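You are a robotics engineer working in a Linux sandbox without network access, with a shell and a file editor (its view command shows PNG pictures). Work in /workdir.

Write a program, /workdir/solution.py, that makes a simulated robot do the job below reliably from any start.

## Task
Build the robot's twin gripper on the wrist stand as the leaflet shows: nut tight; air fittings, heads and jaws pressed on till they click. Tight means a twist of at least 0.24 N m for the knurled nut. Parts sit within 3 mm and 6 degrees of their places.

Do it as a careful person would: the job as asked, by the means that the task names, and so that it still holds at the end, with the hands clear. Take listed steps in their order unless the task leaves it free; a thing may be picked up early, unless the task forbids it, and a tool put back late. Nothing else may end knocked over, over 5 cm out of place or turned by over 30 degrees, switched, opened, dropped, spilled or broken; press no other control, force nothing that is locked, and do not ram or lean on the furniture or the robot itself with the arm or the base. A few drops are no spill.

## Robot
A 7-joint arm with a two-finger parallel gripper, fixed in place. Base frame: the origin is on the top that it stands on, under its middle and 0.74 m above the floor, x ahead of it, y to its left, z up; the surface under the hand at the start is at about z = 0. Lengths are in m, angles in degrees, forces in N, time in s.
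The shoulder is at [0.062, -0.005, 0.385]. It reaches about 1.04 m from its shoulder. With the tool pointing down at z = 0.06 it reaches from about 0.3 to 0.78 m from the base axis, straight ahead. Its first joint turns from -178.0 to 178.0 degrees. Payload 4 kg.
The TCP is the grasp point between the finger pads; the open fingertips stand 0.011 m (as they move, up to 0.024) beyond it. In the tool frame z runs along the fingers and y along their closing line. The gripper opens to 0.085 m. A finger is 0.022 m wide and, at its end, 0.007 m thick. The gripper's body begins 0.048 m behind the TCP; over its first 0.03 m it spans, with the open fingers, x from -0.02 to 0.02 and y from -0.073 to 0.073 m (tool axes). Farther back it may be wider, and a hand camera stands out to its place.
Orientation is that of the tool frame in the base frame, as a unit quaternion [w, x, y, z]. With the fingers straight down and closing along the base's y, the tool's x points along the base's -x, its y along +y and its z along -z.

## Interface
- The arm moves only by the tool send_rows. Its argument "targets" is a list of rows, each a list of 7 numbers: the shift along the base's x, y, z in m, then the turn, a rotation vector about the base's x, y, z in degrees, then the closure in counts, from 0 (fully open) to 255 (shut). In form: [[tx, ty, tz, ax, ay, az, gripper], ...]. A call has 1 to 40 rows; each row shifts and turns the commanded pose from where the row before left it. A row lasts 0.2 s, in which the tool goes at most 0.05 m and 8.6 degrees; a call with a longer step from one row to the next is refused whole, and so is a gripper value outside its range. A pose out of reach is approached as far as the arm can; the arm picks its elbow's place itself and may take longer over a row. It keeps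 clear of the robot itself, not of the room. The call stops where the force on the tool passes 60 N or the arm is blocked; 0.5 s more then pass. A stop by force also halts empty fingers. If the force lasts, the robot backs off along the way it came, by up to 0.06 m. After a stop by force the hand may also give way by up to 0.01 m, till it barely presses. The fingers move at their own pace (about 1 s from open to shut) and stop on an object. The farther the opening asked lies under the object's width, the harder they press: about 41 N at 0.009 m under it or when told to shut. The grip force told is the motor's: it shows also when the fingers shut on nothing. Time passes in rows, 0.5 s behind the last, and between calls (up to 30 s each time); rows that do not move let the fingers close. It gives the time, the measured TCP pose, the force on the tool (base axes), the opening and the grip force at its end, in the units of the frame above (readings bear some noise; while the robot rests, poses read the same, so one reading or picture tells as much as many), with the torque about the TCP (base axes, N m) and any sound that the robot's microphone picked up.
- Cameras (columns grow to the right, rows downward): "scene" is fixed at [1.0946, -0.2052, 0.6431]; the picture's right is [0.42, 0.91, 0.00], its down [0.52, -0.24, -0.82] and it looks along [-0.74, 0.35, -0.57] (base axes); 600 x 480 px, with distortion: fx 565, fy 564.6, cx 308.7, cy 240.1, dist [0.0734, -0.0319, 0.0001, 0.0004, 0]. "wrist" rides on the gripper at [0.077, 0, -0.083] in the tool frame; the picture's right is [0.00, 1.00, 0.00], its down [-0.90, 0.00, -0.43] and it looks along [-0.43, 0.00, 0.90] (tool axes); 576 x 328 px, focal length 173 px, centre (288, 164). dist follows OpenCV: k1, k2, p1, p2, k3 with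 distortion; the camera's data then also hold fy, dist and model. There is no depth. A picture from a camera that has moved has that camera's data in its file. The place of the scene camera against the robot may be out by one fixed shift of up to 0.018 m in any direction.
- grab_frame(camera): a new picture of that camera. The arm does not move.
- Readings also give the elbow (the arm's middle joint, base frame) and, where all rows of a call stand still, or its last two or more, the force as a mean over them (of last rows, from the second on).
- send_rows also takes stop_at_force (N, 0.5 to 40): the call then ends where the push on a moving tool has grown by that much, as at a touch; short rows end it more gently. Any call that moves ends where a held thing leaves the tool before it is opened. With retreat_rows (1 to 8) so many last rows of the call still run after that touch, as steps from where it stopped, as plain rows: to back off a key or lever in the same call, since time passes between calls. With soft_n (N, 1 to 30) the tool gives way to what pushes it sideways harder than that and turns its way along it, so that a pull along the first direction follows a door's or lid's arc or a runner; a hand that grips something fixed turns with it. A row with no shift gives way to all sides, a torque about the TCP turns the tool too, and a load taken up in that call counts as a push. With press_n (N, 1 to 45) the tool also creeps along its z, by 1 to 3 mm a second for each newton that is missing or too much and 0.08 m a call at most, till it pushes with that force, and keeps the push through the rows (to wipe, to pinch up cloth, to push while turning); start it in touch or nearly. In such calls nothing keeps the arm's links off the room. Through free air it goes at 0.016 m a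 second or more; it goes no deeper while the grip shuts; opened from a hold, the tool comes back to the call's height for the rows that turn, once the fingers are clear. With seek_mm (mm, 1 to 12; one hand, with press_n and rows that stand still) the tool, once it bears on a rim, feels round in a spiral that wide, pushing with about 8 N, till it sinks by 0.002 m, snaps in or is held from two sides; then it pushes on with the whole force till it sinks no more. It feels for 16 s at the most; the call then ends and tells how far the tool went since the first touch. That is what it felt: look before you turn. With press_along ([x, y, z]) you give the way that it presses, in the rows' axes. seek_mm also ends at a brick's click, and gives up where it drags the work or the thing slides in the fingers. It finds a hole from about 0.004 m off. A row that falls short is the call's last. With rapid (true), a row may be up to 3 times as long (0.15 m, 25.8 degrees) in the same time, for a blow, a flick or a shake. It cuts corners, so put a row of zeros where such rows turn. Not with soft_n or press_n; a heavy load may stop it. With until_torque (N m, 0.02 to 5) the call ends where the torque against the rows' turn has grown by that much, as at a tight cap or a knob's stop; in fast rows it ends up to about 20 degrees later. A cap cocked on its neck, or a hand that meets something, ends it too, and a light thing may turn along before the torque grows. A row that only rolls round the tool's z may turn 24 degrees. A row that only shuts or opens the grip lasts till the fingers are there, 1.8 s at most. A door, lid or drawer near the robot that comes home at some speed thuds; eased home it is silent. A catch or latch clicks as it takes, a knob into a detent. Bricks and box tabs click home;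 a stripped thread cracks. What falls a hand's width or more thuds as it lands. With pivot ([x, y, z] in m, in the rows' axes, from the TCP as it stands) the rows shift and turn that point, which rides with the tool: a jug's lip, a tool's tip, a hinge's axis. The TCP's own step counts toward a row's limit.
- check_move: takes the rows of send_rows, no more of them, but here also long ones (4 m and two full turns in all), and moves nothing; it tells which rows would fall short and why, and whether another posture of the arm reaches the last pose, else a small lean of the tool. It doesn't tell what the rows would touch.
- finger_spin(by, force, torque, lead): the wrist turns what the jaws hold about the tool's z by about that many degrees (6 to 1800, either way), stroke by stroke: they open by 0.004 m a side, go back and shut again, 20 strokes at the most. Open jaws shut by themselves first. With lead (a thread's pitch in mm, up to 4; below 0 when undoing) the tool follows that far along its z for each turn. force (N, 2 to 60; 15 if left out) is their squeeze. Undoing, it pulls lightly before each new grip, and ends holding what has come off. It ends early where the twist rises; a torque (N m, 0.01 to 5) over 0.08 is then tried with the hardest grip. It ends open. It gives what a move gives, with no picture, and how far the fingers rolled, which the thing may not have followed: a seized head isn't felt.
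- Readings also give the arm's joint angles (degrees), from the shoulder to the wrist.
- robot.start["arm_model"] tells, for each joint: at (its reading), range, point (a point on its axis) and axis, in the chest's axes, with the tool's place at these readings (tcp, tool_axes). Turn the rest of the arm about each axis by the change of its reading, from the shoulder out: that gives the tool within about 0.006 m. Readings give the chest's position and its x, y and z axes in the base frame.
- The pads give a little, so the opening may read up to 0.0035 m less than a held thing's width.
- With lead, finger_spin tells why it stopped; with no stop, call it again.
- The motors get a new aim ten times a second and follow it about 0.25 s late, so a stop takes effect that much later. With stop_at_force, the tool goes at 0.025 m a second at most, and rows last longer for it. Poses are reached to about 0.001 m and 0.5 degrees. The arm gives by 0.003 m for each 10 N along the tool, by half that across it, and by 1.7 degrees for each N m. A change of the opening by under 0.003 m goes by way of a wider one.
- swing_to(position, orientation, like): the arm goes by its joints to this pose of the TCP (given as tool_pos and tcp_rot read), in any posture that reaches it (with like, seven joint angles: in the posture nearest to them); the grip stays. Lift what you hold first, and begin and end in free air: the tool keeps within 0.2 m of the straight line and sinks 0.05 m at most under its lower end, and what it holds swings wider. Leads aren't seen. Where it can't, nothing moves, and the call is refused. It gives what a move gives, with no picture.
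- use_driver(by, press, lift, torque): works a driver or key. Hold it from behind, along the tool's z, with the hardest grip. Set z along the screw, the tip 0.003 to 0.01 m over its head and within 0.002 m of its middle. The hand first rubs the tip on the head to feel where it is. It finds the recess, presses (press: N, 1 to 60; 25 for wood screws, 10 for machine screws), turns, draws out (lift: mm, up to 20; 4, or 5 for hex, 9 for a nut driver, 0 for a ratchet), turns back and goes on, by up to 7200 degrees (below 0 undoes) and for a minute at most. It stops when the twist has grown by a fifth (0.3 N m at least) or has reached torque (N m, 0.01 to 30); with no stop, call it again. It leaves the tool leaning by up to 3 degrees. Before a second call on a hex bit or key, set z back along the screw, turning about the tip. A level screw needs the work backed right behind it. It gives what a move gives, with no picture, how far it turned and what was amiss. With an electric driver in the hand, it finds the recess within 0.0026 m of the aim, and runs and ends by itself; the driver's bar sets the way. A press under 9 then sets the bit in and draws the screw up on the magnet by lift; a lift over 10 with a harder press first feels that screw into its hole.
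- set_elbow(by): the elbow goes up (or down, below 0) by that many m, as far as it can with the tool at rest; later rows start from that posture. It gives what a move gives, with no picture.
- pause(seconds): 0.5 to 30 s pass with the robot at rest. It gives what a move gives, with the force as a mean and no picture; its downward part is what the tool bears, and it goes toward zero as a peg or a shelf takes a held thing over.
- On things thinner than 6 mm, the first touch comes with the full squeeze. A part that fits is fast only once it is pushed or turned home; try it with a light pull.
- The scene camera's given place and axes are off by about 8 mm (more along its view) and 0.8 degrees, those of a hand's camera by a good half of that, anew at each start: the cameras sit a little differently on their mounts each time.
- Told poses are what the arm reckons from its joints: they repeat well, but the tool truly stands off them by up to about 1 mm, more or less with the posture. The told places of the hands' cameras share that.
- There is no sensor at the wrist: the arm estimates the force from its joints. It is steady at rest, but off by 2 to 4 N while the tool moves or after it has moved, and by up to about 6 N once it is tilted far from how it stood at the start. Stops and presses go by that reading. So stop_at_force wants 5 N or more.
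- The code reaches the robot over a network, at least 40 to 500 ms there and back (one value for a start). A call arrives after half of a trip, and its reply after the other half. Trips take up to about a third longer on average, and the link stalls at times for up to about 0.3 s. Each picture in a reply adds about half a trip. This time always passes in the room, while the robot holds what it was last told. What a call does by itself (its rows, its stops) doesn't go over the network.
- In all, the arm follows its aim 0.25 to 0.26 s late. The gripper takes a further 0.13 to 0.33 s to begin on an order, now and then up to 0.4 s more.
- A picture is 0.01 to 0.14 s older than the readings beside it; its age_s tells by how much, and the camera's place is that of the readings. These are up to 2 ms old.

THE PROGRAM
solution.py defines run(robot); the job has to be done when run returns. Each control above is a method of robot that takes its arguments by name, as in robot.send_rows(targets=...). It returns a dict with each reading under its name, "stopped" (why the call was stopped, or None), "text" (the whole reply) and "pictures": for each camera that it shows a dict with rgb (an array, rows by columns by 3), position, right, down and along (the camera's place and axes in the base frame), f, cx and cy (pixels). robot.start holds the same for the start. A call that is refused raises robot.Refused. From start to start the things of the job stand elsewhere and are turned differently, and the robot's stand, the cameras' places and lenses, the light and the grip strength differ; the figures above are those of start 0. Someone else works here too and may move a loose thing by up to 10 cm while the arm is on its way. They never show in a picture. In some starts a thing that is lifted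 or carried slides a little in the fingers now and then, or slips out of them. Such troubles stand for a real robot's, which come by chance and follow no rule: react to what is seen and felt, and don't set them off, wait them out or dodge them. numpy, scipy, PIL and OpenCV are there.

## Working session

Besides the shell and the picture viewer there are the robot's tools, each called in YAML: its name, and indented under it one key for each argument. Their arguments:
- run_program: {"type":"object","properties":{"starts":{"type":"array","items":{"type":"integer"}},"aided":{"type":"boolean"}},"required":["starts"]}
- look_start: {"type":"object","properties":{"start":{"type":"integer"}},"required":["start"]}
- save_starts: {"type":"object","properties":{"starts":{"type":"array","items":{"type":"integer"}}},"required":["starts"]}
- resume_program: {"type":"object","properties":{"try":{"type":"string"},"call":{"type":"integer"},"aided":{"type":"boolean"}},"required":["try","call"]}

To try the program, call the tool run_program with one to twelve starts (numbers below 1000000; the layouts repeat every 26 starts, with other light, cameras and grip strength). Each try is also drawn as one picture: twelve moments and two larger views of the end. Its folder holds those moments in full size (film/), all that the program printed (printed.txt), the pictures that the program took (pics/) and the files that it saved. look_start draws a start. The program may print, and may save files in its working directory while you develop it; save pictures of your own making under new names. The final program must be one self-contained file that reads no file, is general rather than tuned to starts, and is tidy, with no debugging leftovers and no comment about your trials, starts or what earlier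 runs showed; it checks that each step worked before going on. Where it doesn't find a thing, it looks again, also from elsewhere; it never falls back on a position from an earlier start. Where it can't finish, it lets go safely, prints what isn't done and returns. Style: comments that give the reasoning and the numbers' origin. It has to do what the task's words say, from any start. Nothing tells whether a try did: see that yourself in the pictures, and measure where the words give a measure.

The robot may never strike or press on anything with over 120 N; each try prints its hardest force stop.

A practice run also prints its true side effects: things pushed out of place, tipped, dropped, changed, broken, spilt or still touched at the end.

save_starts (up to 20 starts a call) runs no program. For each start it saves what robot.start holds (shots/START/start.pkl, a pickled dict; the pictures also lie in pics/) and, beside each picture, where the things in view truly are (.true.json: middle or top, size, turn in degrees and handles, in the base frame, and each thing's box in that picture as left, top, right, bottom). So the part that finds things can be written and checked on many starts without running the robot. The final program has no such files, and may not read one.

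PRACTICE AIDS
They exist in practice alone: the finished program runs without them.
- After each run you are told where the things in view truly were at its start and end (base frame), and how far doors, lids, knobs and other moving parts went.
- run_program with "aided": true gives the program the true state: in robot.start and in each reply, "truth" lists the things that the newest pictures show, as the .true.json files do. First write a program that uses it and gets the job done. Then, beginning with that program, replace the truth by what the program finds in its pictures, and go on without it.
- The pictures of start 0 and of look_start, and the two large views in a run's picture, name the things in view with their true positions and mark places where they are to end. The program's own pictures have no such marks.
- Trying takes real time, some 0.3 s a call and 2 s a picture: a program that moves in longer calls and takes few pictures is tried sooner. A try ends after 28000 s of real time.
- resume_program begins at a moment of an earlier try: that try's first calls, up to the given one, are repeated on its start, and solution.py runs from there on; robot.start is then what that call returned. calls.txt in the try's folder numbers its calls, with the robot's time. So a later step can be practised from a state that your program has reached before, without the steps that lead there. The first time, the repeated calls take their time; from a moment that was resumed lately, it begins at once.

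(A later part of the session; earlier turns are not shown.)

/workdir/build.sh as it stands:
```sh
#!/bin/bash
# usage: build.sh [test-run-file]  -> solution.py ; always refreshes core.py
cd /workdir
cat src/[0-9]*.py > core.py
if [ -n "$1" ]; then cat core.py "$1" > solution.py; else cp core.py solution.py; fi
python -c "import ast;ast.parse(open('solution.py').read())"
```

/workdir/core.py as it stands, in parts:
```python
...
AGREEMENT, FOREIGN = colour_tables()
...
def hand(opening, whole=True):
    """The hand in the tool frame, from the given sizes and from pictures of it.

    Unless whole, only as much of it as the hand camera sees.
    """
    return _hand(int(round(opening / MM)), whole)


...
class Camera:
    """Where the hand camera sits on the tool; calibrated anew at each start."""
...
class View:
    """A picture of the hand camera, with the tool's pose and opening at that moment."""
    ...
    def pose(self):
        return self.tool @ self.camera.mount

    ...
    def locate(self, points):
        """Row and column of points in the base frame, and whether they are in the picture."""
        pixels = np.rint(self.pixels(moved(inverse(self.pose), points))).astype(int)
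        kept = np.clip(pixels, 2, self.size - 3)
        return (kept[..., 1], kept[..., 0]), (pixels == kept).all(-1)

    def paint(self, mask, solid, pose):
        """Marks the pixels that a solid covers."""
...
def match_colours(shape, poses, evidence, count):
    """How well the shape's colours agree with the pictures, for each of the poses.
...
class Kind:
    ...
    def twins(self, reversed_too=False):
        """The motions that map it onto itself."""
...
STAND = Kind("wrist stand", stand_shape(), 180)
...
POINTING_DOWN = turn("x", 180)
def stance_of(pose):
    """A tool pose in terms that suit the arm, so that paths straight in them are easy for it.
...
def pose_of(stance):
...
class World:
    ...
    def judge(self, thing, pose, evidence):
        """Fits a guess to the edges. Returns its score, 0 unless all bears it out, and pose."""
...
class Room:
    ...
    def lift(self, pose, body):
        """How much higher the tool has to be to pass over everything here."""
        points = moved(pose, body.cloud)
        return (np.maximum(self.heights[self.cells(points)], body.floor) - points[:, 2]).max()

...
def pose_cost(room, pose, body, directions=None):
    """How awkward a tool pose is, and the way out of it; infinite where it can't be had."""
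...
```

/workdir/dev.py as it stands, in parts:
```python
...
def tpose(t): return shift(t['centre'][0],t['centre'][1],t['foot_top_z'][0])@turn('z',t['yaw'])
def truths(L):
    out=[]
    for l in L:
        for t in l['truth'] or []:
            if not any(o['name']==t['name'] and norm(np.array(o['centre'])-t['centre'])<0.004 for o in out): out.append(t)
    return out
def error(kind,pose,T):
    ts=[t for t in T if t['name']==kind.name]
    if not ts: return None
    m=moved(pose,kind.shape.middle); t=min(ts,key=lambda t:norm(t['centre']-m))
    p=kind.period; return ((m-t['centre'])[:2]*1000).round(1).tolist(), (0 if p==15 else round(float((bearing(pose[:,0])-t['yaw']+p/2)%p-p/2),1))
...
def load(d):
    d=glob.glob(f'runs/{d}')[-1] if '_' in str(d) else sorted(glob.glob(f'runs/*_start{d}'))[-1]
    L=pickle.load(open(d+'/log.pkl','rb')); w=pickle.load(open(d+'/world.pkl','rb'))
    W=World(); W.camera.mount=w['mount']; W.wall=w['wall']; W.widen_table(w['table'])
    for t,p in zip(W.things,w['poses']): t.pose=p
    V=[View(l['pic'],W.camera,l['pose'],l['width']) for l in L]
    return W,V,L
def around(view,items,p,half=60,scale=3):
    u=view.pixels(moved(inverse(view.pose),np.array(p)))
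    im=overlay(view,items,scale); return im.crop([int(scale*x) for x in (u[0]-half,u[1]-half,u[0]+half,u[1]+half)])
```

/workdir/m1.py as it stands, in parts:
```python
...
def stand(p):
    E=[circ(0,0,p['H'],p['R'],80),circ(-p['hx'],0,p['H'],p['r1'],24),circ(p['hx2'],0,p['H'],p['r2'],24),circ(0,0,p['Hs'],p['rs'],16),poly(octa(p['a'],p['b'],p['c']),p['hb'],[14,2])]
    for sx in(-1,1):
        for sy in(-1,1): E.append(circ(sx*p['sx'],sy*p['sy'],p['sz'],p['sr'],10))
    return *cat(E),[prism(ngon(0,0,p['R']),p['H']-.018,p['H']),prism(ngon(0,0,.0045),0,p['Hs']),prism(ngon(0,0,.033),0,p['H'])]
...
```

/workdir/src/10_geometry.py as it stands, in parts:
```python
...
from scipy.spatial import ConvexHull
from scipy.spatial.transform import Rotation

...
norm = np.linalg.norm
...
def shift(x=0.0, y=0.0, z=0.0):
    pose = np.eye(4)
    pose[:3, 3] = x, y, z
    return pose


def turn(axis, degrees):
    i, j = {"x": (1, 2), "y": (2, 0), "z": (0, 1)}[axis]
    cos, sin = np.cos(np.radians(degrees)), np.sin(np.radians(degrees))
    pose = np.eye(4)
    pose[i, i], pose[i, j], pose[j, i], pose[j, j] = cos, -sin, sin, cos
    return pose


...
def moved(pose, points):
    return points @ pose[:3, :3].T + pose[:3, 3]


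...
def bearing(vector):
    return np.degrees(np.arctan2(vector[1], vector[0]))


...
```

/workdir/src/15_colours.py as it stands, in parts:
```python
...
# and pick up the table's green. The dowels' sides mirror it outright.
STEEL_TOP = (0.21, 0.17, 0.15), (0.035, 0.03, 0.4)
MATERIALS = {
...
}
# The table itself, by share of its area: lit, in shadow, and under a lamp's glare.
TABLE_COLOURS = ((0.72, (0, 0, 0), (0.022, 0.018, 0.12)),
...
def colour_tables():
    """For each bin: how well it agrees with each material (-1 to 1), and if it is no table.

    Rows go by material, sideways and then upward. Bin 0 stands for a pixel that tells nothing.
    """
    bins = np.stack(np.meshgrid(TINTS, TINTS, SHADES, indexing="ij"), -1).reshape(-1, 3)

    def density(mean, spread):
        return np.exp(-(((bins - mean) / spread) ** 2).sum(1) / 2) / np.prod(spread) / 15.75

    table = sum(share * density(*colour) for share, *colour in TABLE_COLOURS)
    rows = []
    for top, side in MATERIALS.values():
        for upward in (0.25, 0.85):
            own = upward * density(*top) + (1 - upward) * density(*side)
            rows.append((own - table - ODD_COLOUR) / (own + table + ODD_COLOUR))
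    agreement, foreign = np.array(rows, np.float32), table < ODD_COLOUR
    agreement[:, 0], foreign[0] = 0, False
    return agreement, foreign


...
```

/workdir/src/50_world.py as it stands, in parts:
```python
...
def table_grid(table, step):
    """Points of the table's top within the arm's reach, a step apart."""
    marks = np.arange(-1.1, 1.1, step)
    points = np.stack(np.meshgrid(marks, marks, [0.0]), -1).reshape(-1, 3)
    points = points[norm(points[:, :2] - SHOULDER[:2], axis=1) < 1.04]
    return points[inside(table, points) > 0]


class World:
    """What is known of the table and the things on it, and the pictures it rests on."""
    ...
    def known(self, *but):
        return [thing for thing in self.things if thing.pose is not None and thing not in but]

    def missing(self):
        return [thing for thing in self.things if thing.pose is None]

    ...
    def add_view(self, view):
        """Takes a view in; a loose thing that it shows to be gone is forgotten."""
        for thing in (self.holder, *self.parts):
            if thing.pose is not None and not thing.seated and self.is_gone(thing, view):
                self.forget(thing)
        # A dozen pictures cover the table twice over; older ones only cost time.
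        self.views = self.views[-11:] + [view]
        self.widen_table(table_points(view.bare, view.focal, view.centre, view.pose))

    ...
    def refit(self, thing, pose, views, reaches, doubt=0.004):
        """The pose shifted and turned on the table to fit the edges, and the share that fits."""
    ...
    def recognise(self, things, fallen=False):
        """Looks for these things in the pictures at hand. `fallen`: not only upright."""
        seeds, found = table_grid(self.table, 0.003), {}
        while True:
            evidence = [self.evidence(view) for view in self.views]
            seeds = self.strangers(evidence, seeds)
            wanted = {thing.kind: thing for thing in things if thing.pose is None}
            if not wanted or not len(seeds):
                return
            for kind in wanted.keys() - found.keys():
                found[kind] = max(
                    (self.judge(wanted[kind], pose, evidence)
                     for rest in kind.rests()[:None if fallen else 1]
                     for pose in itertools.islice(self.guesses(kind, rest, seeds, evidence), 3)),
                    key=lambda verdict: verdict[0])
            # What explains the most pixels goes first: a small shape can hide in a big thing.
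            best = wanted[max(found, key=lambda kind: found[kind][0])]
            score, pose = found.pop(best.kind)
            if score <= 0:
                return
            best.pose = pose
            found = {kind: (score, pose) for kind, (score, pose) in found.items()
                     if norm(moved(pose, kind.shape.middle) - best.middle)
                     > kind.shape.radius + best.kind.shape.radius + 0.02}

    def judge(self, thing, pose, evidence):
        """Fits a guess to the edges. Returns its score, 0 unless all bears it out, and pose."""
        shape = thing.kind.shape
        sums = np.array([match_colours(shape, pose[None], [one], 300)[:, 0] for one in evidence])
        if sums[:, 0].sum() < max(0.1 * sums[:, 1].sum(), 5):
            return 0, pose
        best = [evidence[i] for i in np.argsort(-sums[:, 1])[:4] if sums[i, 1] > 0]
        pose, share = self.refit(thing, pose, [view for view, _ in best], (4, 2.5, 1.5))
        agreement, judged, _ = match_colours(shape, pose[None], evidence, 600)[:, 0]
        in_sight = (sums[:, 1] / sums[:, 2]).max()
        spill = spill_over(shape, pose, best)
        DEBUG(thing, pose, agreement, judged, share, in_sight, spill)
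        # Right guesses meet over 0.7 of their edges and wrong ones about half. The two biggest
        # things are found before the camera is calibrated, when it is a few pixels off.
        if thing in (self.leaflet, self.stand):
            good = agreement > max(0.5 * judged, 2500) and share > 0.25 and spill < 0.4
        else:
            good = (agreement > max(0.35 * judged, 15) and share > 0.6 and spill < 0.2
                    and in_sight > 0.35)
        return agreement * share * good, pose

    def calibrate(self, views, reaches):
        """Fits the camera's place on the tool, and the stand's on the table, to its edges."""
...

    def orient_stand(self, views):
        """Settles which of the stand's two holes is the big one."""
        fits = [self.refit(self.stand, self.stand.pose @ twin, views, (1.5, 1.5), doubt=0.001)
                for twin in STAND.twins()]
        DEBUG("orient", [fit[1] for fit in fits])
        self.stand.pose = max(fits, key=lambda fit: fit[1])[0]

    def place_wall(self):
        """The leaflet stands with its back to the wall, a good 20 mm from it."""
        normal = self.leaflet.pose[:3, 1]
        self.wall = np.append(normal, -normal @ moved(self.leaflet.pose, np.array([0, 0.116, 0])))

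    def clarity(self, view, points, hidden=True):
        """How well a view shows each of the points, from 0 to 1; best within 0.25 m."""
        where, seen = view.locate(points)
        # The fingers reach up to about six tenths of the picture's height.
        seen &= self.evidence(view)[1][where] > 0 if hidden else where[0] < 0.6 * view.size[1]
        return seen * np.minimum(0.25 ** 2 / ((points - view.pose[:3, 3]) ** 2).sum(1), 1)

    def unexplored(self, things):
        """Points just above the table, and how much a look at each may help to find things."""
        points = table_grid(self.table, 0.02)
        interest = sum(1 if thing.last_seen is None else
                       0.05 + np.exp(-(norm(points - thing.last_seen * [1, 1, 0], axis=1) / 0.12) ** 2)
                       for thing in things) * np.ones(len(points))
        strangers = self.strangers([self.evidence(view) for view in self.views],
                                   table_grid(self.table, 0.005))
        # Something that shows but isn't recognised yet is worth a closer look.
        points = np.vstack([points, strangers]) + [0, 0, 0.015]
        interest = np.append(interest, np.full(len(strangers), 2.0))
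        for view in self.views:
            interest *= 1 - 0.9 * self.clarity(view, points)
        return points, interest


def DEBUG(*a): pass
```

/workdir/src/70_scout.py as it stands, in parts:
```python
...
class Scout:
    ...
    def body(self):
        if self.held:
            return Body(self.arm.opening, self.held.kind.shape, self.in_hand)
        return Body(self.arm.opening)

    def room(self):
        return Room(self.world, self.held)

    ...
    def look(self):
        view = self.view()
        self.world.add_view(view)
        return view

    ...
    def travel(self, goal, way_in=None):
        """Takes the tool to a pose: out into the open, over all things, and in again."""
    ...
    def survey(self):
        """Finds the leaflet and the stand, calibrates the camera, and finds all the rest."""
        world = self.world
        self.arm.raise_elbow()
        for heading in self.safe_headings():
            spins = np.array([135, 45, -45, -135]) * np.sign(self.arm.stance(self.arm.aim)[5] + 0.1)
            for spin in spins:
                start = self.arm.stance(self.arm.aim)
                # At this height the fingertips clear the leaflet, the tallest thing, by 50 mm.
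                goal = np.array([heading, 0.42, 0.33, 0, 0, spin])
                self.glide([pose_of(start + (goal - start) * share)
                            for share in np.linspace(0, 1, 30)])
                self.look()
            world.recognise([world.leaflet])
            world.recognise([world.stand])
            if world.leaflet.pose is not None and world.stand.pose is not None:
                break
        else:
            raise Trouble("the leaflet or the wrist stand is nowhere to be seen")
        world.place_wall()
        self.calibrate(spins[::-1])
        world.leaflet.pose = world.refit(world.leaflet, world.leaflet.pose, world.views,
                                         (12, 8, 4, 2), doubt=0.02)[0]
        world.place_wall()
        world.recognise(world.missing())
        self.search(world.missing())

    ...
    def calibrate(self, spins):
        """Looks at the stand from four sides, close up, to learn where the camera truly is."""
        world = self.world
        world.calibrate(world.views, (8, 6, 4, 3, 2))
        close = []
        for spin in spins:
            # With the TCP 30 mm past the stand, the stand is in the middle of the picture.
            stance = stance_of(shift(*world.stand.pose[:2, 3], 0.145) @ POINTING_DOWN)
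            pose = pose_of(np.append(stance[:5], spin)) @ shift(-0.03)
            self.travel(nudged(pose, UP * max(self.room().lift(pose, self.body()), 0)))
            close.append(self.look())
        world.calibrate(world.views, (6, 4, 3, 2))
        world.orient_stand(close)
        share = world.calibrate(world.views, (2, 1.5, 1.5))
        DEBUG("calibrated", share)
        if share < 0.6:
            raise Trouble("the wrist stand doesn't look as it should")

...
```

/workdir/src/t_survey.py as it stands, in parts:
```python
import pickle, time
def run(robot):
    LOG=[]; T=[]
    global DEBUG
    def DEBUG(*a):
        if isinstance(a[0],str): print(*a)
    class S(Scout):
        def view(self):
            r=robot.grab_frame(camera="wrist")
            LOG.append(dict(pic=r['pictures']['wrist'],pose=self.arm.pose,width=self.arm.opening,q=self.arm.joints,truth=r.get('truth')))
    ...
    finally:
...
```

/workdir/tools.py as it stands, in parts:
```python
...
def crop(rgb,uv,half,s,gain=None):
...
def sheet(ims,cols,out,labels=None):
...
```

View /workdir/v/a.png

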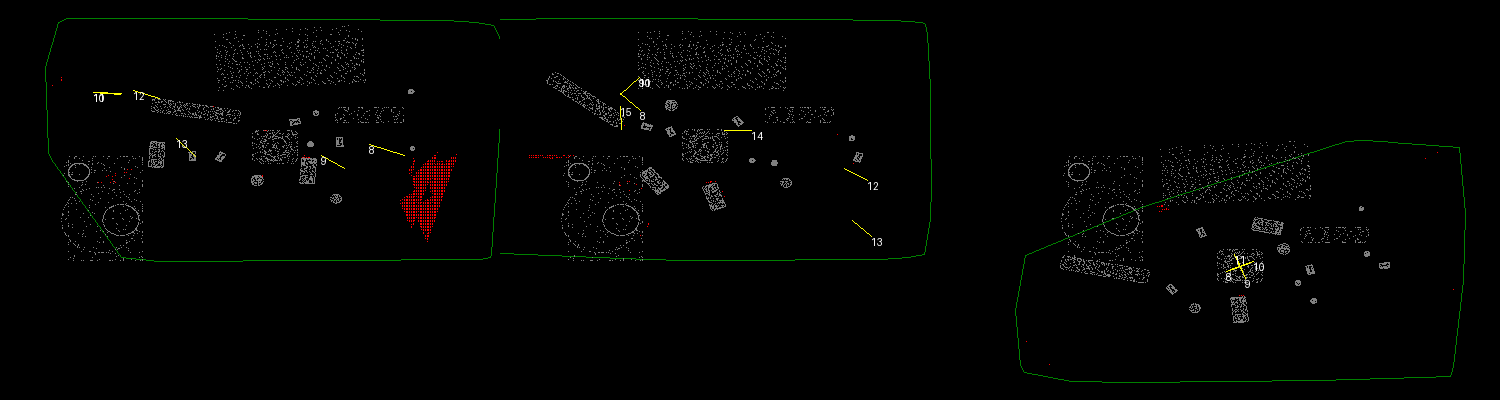

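```bash
cd /workdir && export OMP_NUM_THREADS=1 && python - <<'E'
s=open('src/15_colours.py').read()
a=s.index('STEEL_TOP ='); b=s.index('# The table itself')
s=s[:a]+'''STEEL_TOP = (0.2, 0.17, 0.25), (0.035, 0.03, 0.4)
MATERIALS = {
    "steel": (STEEL_TOP, ((0.1, 0.1, -0.35), (0.09, 0.08, 0.35))),
    "mirror": (STEEL_TOP, ((0.0, 0.03, -0.38), (0.05, 0.035, 0.2))),
    "black": (((0.19, 0.2, -0.7), (0.05, 0.05, 0.35)), ((-0.01, 0.06, -1.4), (0.09, 0.08, 0.42))),
    "white": (((0.22, 0.11, 0.6), (0.03, 0.025, 0.25)), ((0.19, 0.07, 0.05), (0.04, 0.03, 0.35))),
    "paper": (((0.25, 0.08, 0.45), (0.03, 0.025, 0.3)), ((0.23, 0.07, 0.1), (0.05, 0.04, 0.45))),
    "brass": (((0.42, -0.72, -0.1), (0.08, 0.28, 0.45)), ((0.22, -0.7, -0.7), (0.11, 0.32, 0.3))),
    "teal": (((-0.36, 0.02, -0.05), (0.2, 0.05, 0.2)), ((-0.15, -0.12, -0.4), (0.2, 0.2, 0.28))),
    "blue": (((-0.1, 0.62, -0.3), (0.17, 0.2, 0.35)), ((-0.29, 0.65, -0.8), (0.15, 0.2, 0.32))),
    "orange": (((0.75, -0.35, -0.2), (0.18, 0.3, 0.35)), ((0.75, -0.55, -0.7), (0.2, 0.3, 0.35))),
    "hole": (((0.15, 0.05, -1.0), (0.2, 0.4, 0.7)),) * 2,
}
BRASS_GLINT = (0.26, -0.1, 0.75), (0.06, 0.15, 0.15)        # where it mirrors a lamp
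'''+s[b:]
s=s.replace('''    for top, side in MATERIALS.values():
        for upward in (0.25, 0.85):
            own = upward * density(*top) + (1 - upward) * density(*side)
''','''    for name, (top, side) in MATERIALS.items():
        for upward in (0.25, 0.85):
            own = upward * density(*top) + (1 - upward) * density(*side)
            if name == "brass" and upward > 0.5:
                own += 0.05 * density(*BRASS_GLINT)
''')
open('src/15_colours.py','w').write(s)
s=open('src/50_world.py').read()
s=s.replace('''        # A dozen pictures cover the table twice over; older ones only cost time.
        self.views = self.views[-11:] + [view]
''','''        self.views = self.views[-23:] + [view]
''')
s=s.replace('''            evidence = [self.evidence(view) for view in self.views]
            seeds =''','''            evidence = [self.evidence(view) for view in self.views[-9:]]
            seeds =''')
s=s.replace('''            good = (agreement > max(0.35 * judged, 15) and share > 0.6 and spill < 0.2
                    and in_sight > 0.35)''','''            good = (agreement > max(0.25 * judged, 15) and share - spill / 2 > 0.6
                    and in_sight > 0.35)''')
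a=s.index('    def orient_stand'); b=s.index('    def place_wall')
s=s[:a]+'''    def orient_stand(self, views):
        """Settles the stand's turn: its foot is nearly square, and its two holes nearly alike."""
        def best(turns, reaches):
            return max((self.refit(self.stand, self.stand.pose @ turn("z", degrees), views, reaches)
                        for degrees in turns), key=lambda fit: fit[1])[0]

        self.stand.pose = best(range(0, 180, 10), (6, 3, 1.5))
        self.stand.pose = best((0, 180), (1.5, 1.5))

'''+s[b:]
a=s.index('    def clarity'); b=s.index('\n\ndef DEBUG')
s=s[:a]+'''    def clarity(self, view, points, hidden=True):
        """How likely a view is to give away a part at each of the points.

        The thin dowel is sure to be recognised from 0.3 m, and hardly from 0.6 m.
        """
        where, seen = view.locate(points)
        # The fingers reach up to about six tenths of the picture's height.
        seen &= self.evidence(view)[1][where] > 0 if hidden else where[0] < 0.6 * view.size[1]
        return seen * np.interp(norm(points - view.pose[:3, 3], axis=1), (0.3, 0.7), (0.9, 0))

    def unexplored(self, things):
        """Points just above the table, and how much a look at each may help to find things."""
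        points, interest = table_grid(self.table, 0.02), 0
        for thing in things:
            away = 0 if thing.last_seen is None else norm((points - thing.last_seen)[:, :2], axis=1)
            interest = interest + 0.02 + np.exp(-(away / 0.12) ** 2) * np.ones(len(points))
        # Something that shows but isn't recognised yet is worth a closer look.
        evidence = [self.evidence(view) for view in self.views[-9:]]
        strangers = self.strangers(evidence, table_grid(self.table, 0.005))
        interest[cdist(points, strangers).min(1, initial=1) < 0.015] *= 4
        points[:, 2] = 0.015
        for view in self.views:
            interest *= 1 - self.clarity(view, points)
        return points, interest
'''+s[b:]
open('src/50_world.py','w').write(s)
s=open('src/10_geometry.py').read()
s=s.replace("from scipy.spatial.transform","from scipy.spatial.distance import cdist\nfrom scipy.spatial.transform")
open('src/10_geometry.py','w').write(s)
s=open('src/70_scout.py').read()
s=s.replace('''        world.calibrate(world.views, (6, 4, 3, 2))
        world.orient_stand(close)
        share = world.calibrate(world.views, (2, 1.5, 1.5))
''','''        world.calibrate(world.views, (6, 4, 3, 2))
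        world.orient_stand(close)
        share = world.calibrate(world.views, (3, 2, 1.5, 1.5))
''').replace("looks=8","looks=12")
open('src/70_scout.py','w').write(s)
E
./build.sh src/t_survey.py; cat > t3.py <<'E'
from dev import *
import sys
for n in sys.argv[1:]:
    W0,V,L=load(n); T=truths(L); W=World(); V=[View(l['pic'],W.camera,l['pose'],l['width']) for l in L]
    zs=[round(v.tool[2,3],2) for v in V]; k=next(i for i,z in enumerate(zs) if z<.3)
    for v in V[:k]: W.add_view(v)
    W.recognise([W.leaflet]); W.recognise([W.stand])
    if W.leaflet.pose is None or W.stand.pose is None: print(n,'no leaflet/stand'); continue
    W.calibrate(W.views,(8,6,4,3,2))
    for v in V[k:k+4]: W.add_view(v)
    W.calibrate(W.views,(6,4,3,2)); W.orient_stand(V[k:k+4]); sh=W.calibrate(W.views,(3,2,1.5,1.5))
    W.leaflet.pose=W.refit(W.leaflet,W.leaflet.pose,W.views,(12,8,4,2),doubt=.02)[0]; W.place_wall()
    W.recognise(W.missing()); m0=len(W.missing())
    for v in V[k+4:]:
        W.add_view(v); W.recognise(W.missing())
    E=[(t.kind.name,error(t.kind,t.pose,T)) for t in W.known()]; E=[e for e in E if e[1]]
    print(n,k,round(sh,2),'stand',(W.stand.pose[:2,3]*1000).round(1),round(bearing(W.stand.pose[:,0]),1),m0,[t.kind.name for t in W.missing()],'med',np.median([norm(e[1][0]) for e in E]).round(1),[e for e in E if norm(e[1][0])>2.5 or abs(e[1][1])>5])
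    pickle.dump(dict(mount=W.camera.mount,poses=[t.pose for t in W.things],table=W.table_corners,wall=W.wall),open(sorted(glob.glob(f'runs/*_start{n}'))[-1]+'/world.pkl','wb'))
E
(python t3.py $(seq 130 136) > /tmp/a & python t3.py $(seq 137 143) > /tmp/b; wait; cat /tmp/a /tmp/b)
```

```text
130 4 0.84 stand [449.9 195.1] -0.1 1 [] med 0.6 []
131 4 0.88 stand [500.6 244.9] -0.0 0 [] med 0.8 []
132 4 0.85 stand [299.9 245.3] 0.3 3 ['thick dowel', 'thin dowel', 'white vee jaw', 'white vee jaw'] med 1.2 [('carrier bar', ([-1.9, -1.7], 0.9))]
133 8 0.82 stand [ 399.8 -154.8] -0.1 0 [] med 0.7 [('leaflet', ([70.5, 6.0], 0.2))]
134 8 0.78 stand [ 456.4 -109.6] -45.1 2 [] med 0.4 []
135 4 0.88 stand [399.8 245.5] -0.5 0 [] med 1.8 [('leaflet', ([3.8, 3.2], -0.4)), ('carrier bar', ([-0.4, 3.4], -1.0)), ('thick washer', ([-0.3, -2.5], 0)), ('orange gripper head', ([0.0, -4.8], -0.1)), ('white vee jaw', ([0.6, -4.4], -2.4))]
136 4 0.86 stand [ 456.7 -109.5] -45.2 2 ['orange gripper head', 'black vee jaw'] med 1.3 [('leaflet', ([2.9, -0.2], 0.3)), ('thick dowel', ([1.5, -2.2], 0)), ('white vee jaw', ([-0.3, -3.0], -1.1))]
137 4 0.87 stand [350.1 245. ] 0.1 1 ['air fitting'] med 0.8 []
138 4 0.82 stand [399.8 245.6] -0.7 0 [] med 1.7 [('leaflet', ([2.6, 1.8], -0.1)), ('dowel holder', ([0.9, -2.4], -0.7)), ('carrier bar', ([1.0, 4.2], -0.5)), ('knurled nut', ([1.7, 4.8], 0)), ('air fitting', ([3.5, -3.3], 0)), ('black vee jaw', ([-0.2, 3.0], 0.2)), ('white vee jaw', ([-0.3, -3.0], -1.8))]
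139 4 0.82 stand [314.5 462.8] -135.1 1 [] med 0.8 []
140 4 0.84 stand [549.7 205.6] -179.4 1 ['black vee jaw'] med 2.1 [('leaflet', ([2.4, -0.8], 0.7)), ('carrier bar', ([1.8, 3.2], 0.4)), ('knurled nut', ([-2.8, 1.2], 0)), ('air fitting', ([1.3, -2.4], 0)), ('white vee jaw', ([-1.5, -3.2], -2.3))]
141 4 0.86 stand [351.2 195.6] 0.1 2 [] med 2.3 [('leaflet', ([1.3, 3.0], -0.2)), ('dowel holder', ([2.6, 1.9], 0.2)), ('thick dowel', ([3.4, 2.1], 0)), ('thick washer', ([3.3, 0.8], 0)), ('air fitting', ([2.5, 1.3], 0)), ('white vee jaw', ([5.7, 3.6], -1.1))]
142 4 0.82 stand [500.   44.9] -0.6 1 ['orange gripper head'] med 1.9 [('leaflet', ([3.3, 0.8], -0.3)), ('dowel holder', ([0.6, -3.1], -0.5)), ('thick washer', ([-2.7, -0.4], 0)), ('air fitting', ([-1.0, -5.0], 0)), ('air fitting', ([0.6, -3.1], 0))]
143 4 0.88 stand [349.7 244.9] -0.0 0 [] med 0.7 []
```

```bash
cd /workdir && export OMP_NUM_THREADS=1 && python - <<'E'
from dev import *
for n in (132,136,137,140,142):
    W,V,L=load(n); T=truths(L); W.views=V[:9]
    for th in W.missing():
        for t in T:
            if t['name']==th.kind.name and all(norm(k.middle-t['centre'])>.01 for k in W.known()):
                core.DEBUG=lambda th,pose,a,j,*r: print(n,th.kind.name,pose[:2,3].round(2),round(a),round(a/j,2),np.round(r,2))
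                W.judge(th,tpose(t),[W.evidence(v) for v in W.views])
W,V,L=load(133)
for dx in np.arange(-.12,.13,.03):
    t=time.time(); p,s=W.refit(W.leaflet,W.leaflet.pose@shift(dx),V,(12,8,4,2),doubt=.02); print(round(dx,2),p[:2,3].round(3),round(s,2),round(time.time()-t,2))
E
```

```text
132 thick dowel [0.72 0.27] 38 0.19 [0.65 1.   0.16]
132 thin dowel [0.59 0.49] 14 0.39 [0.67 0.54 0.  ]
132 white vee jaw [0.39 0.33] 2692 0.99 [0.82 1.   0.  ]
132 white vee jaw [0.74 0.21] 210 0.42 [0.6  1.   0.11]
132 white vee jaw [0.39 0.33] 2692 0.99 [0.82 1.   0.  ]
132 white vee jaw [0.74 0.21] 210 0.42 [0.6  1.   0.11]
136 orange gripper head [ 0.65 -0.4 ] 2103 0.64 [0.63 1.   0.12]
136 black vee jaw [0.29 0.18] 1129 0.73 [0.55 1.   0.08]
137 air fitting [0.71 0.13] 285 0.58 [0.57 1.   0.12]
140 black vee jaw [0.78 0.27] 307 0.77 [0.66 1.   0.  ]
142 orange gripper head [ 0.93 -0.14] 986 0.69 [0.62 1.   0.04]
-0.12 [0.303 0.151] 0.71 0.07
-0.09 [0.349 0.154] 0.84 0.07
-0.06 [0.349 0.154] 0.85 0.07
-0.03 [0.388 0.156] 0.66 0.07
0.0 [0.421 0.158] 0.62 0.07
0.03 [0.457 0.16 ] 0.65 0.07
0.06 [0.486 0.162] 0.47 0.07
0.09 [0.515 0.163] 0.47 0.07
0.12 [0.546 0.165] 0.43 0.08
```

```bash
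cd /workdir && export OMP_NUM_THREADS=1 && python - <<'E'
s=open('src/50_world.py').read()
s=s.replace("np.argsort(-sums[:, 1])[:4]","np.argsort(-sums[:, 1])[:2]")
s=s.replace('''            for kind in wanted.keys() - found.keys():
''','''            # Guesses are kept from round to round, but all are made anew before giving up.
            if not any(score > 0 for score, _ in found.values()):
                found = {}
            anew = not found
            for kind in wanted.keys() - found.keys():
''')
s=s.replace('''            if score <= 0:
                return
            best.pose = pose
''','''            if score <= 0:
                return
            best.pose = pose
''').replace("            anew = not found\n","")
a=s.index('    def orient_stand'); b=s.index('    def clarity')
s=s[:a]+'''    def refit_best(self, thing, motions, views, reaches, doubt=0.004):
        """Refits a thing from several poses, and keeps the one that the edges bear out best."""
        thing.pose = max((self.refit(thing, thing.pose @ motion, views, reaches, doubt)
                          for motion in motions), key=lambda fit: fit[1])[0]

    def orient_stand(self, views):
        """Settles the stand's turn: its foot is nearly square, and its two holes nearly alike."""
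        self.refit_best(self.stand, [turn("z", degrees) for degrees in range(0, 180, 10)],
                        views, (6, 3, 1.5))
        self.refit_best(self.stand, STAND.twins(), views, (1.5, 1.5))

    def place_wall(self):
        """The leaflet stands with its back to the wall, a good 20 mm from it."""
        # Its ends look much like the wall, so its colours leave it free to slide along.
        self.refit_best(self.leaflet, [shift(x) for x in np.linspace(-0.15, 0.15, 11)],
                        self.views, (12, 8, 4, 2), doubt=0.02)
        normal = self.leaflet.pose[:3, 1]
        self.wall = np.append(normal, -normal @ moved(self.leaflet.pose, np.array([0, 0.116, 0])))

'''+s[b:]
open('src/50_world.py','w').write(s)
s=open('src/70_scout.py').read()
s=s.replace('''        world.leaflet.pose = world.refit(world.leaflet, world.leaflet.pose, world.views,
                                         (12, 8, 4, 2), doubt=0.02)[0]
''','')
a=s.index("        for spin in spins:\n            # With the TCP"); b=s.index("        world.calibrate(world.views, (6, 4, 3, 2))")
s=s[:a]+'''        room, body = self.room(), self.body()
        stance = stance_of(shift(*world.stand.pose[:2, 3], 0.145) @ POINTING_DOWN)
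        for spin, side in zip(spins, (1, -1, -1, 1)):
            # Seen now to the left and now to the right, it also shows how the camera is rolled.
            # With the TCP 30 mm past it, it is halfway up the picture.
            poses = [pose_of(np.append(stance[:5], spin)) @ shift(-0.03, side * aside)
                     for aside in (0.13, -0.13, 0.08, -0.08, 0.04, -0.04, 0)]
            self.travel(next((pose for pose in poses if room.lift(pose, body) <= 0
                              and pose_cost(room, pose, body)[0] < 2), poses[-1]))
            close.append(self.look())
'''+s[b:]
open('src/70_scout.py','w').write(s)
s=open('t3.py').read()
s=s.replace("W.leaflet.pose=W.refit(W.leaflet,W.leaflet.pose,W.views,(12,8,4,2),doubt=.02)[0]; ","")
s=s.replace("    for v in V[k+4:]:\n        W.add_view(v);","    for v in V[k+4:]:\n        b=W.missing(); W.add_view(v); [print('  forgot',t.kind.name,t.last_seen,V.index(v)) for t in W.missing() if t not in b];")
s=s.replace("norm(e[1][0])>2.5 or abs(e[1][1])>5","norm(e[1][0])>6 or abs(e[1][1])>6")
open('t3.py','w').write(s)
E
./build.sh src/t_survey.py;(python t3.py $(seq 130 136) > /tmp/a & python t3.py $(seq 137 143) > /tmp/b; wait; cat /tmp/a /tmp/b)
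```

```text
130 4 0.84 stand [449.9 195.1] -0.1 1 [] med 0.5 []
131 4 0.88 stand [500.6 244.9] -0.0 0 [] med 0.9 []
  forgot white vee jaw [0.394  0.3302 0.022 ] 13
132 4 0.85 stand [299.9 245.3] 0.3 2 ['thick dowel', 'thin dowel'] med 1.3 []
133 8 0.82 stand [ 399.8 -154.8] -0.1 0 [] med 1.0 []
134 8 0.77 stand [ 456.4 -109.6] -45.1 1 [] med 0.7 [('orange gripper head', ([-0.9, 0.8], 7.5))]
135 4 0.87 stand [399.8 245.5] -0.6 0 [] med 2.0 []
136 4 0.86 stand [ 456.7 -109.5] -45.2 3 ['orange gripper head', 'black vee jaw'] med 1.1 []
137 4 0.87 stand [350.1 245. ] 0.1 1 [] med 0.7 []
138 4 0.82 stand [399.8 245.6] -0.7 1 ['white vee jaw'] med 1.8 []
139 4 0.82 stand [314.5 462.8] -135.1 1 [] med 0.8 []
140 4 0.84 stand [549.7 205.6] -179.4 0 [] med 2.1 [('black vee jaw', ([-0.0, -4.0], 52.5))]
141 4 0.86 stand [351.2 195.6] 0.1 2 [] med 2.2 [('white vee jaw', ([5.7, 3.6], -1.2))]
142 4 0.83 stand [500.   44.9] -0.6 1 ['black vee jaw'] med 2.2 []
143 4 0.88 stand [349.7 244.9] -0.0 1 ['white vee jaw'] med 0.7 []
```

```bash
cd /workdir && export OMP_NUM_THREADS=1 && python - <<'E'
from dev import *
ims=[]
W,V,L=load(132); ims.append(Image.fromarray(L[13]['pic']['rgb']).resize((480,273)))
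b=np.unravel_index(V[13].colours,(49,49,25)); ims.append(Image.fromarray((V[13].bare*120+FOREIGN[V[13].colours]*255).astype('u1')).convert('RGB').resize((480,273)))
print(V[13].locate(np.array([0.394,.33,.022])))
for n in (136,143):
    W,V,L=load(n); T=truths(L); W.views=V[:9]
    for th in W.missing():
        for t in T:
            if t['name']==th.kind.name and all(norm(k.middle-t['centre'])>.01 for k in W.known()):
                core.DEBUG=lambda th,pose,a,j,*r: print(n,th.kind.name,pose[:2,3].round(3),round(bearing(pose[:,0])),round(a),round(a/j,2),np.round(r,2))
                ev=[W.evidence(v) for v in W.views]
                _,p=W.judge(th,tpose(t),ev); print('  guesses'); W.recognise([th]); th.pose=None
                q=[match_colours(th.kind.shape,p[None],[e],300)[1,0] for e in ev]
                ims+=[around(V[i],[(th.kind.shape,p)],t['centre'],34,4) for i in np.argsort(q)[::-1][:2]]
sheet(ims[:2],2,'v/b.png'); sheet(ims[2:],6,'v/a.png'); sheet([Image.open('v/b.png'),Image.open('v/a.png')],1,'v/a.png')
E
```

```text
((array(320), array(285)), np.True_)
136 orange gripper head [ 0.651 -0.398] 102 2105 0.64 [0.55 1.   0.25]
  guesses
136 orange gripper head [ 0.651 -0.398] 102 2124 0.65 [0.55 1.   0.25]
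136 black vee jaw [0.288 0.176] -121 1110 0.71 [0.64 1.   0.15]
  guesses
136 black vee jaw [0.288 0.176] 59 1134 0.73 [0.65 1.   0.15]
136 black vee jaw [ 0.637 -0.023] 162 -8 -0.13 [0.42 0.31 0.  ]
143 white vee jaw [0.75  0.136] -137 319 0.53 [0.61 1.   0.12]
  guesses
143 white vee jaw [0.75  0.136] 43 299 0.49 [0.61 1.   0.12]
```

View /workdir/v/a.png

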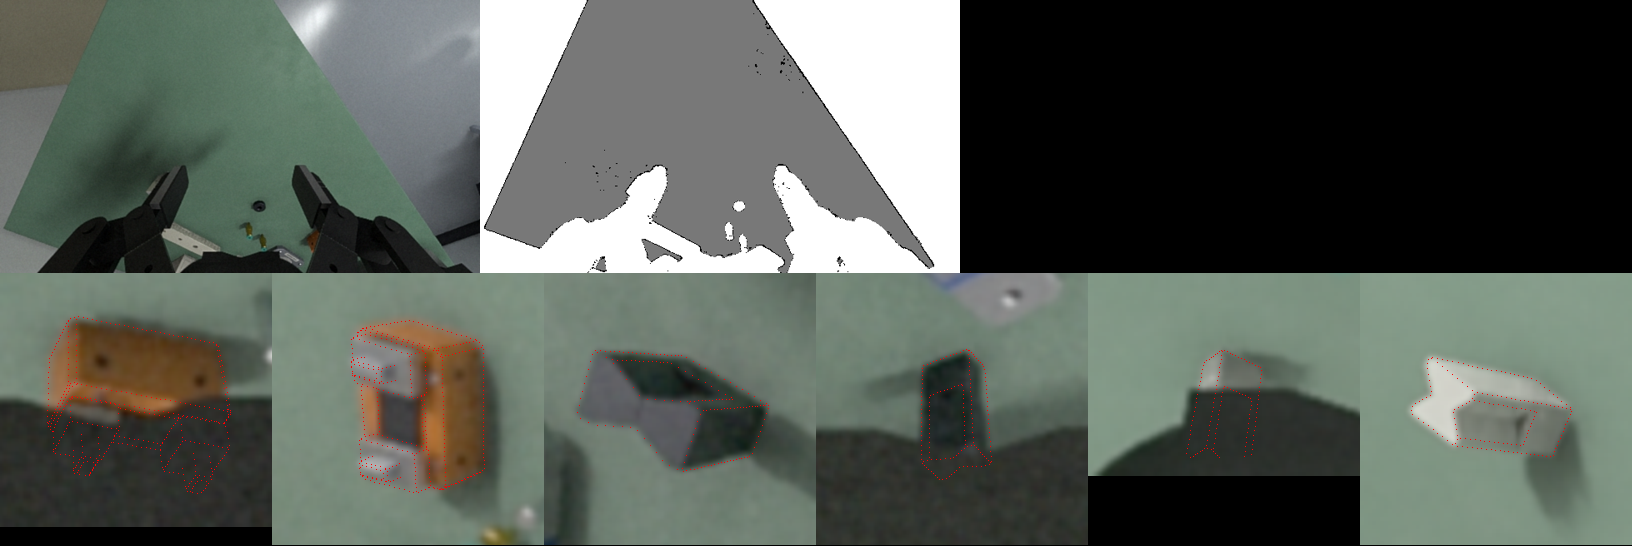

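```bash
cd /workdir && export OMP_NUM_THREADS=1 && cat > t4.py <<'E'
from dev import *
ims=[]
def show(v):
    m=np.zeros(v.colours.shape,'u1'); v.paint(m,hand(v.opening,False),v.tool)
    im=((v.image/255).clip(0,1)**.55*255).astype('u1').copy(); cv2.drawContours(im,cv2.findContours(m,0,1)[0],-1,(255,0,0),1)
    return Image.fromarray(im).crop((0,150,576,328)).resize((864,267))
for n,i in ((132,13),(143,4),(136,6)):
    W,V,L=load(n); ims.append(show(V[i]))
L=pickle.load(open('runs/008_start39/log.pkl','rb')); c=Camera()
for w in (.012,.028,.042):
    l=min(L,key=lambda l:abs(l['width']-w)); T=np.eye(4); T[:3,:3]=l['R']; T[:3,3]=l['p']; ims.append(show(View(l['pic'],c,T,l['width'])))
sheet(ims,2,'v/a.png')
E
python t4.py
```

```text
(no output)
```

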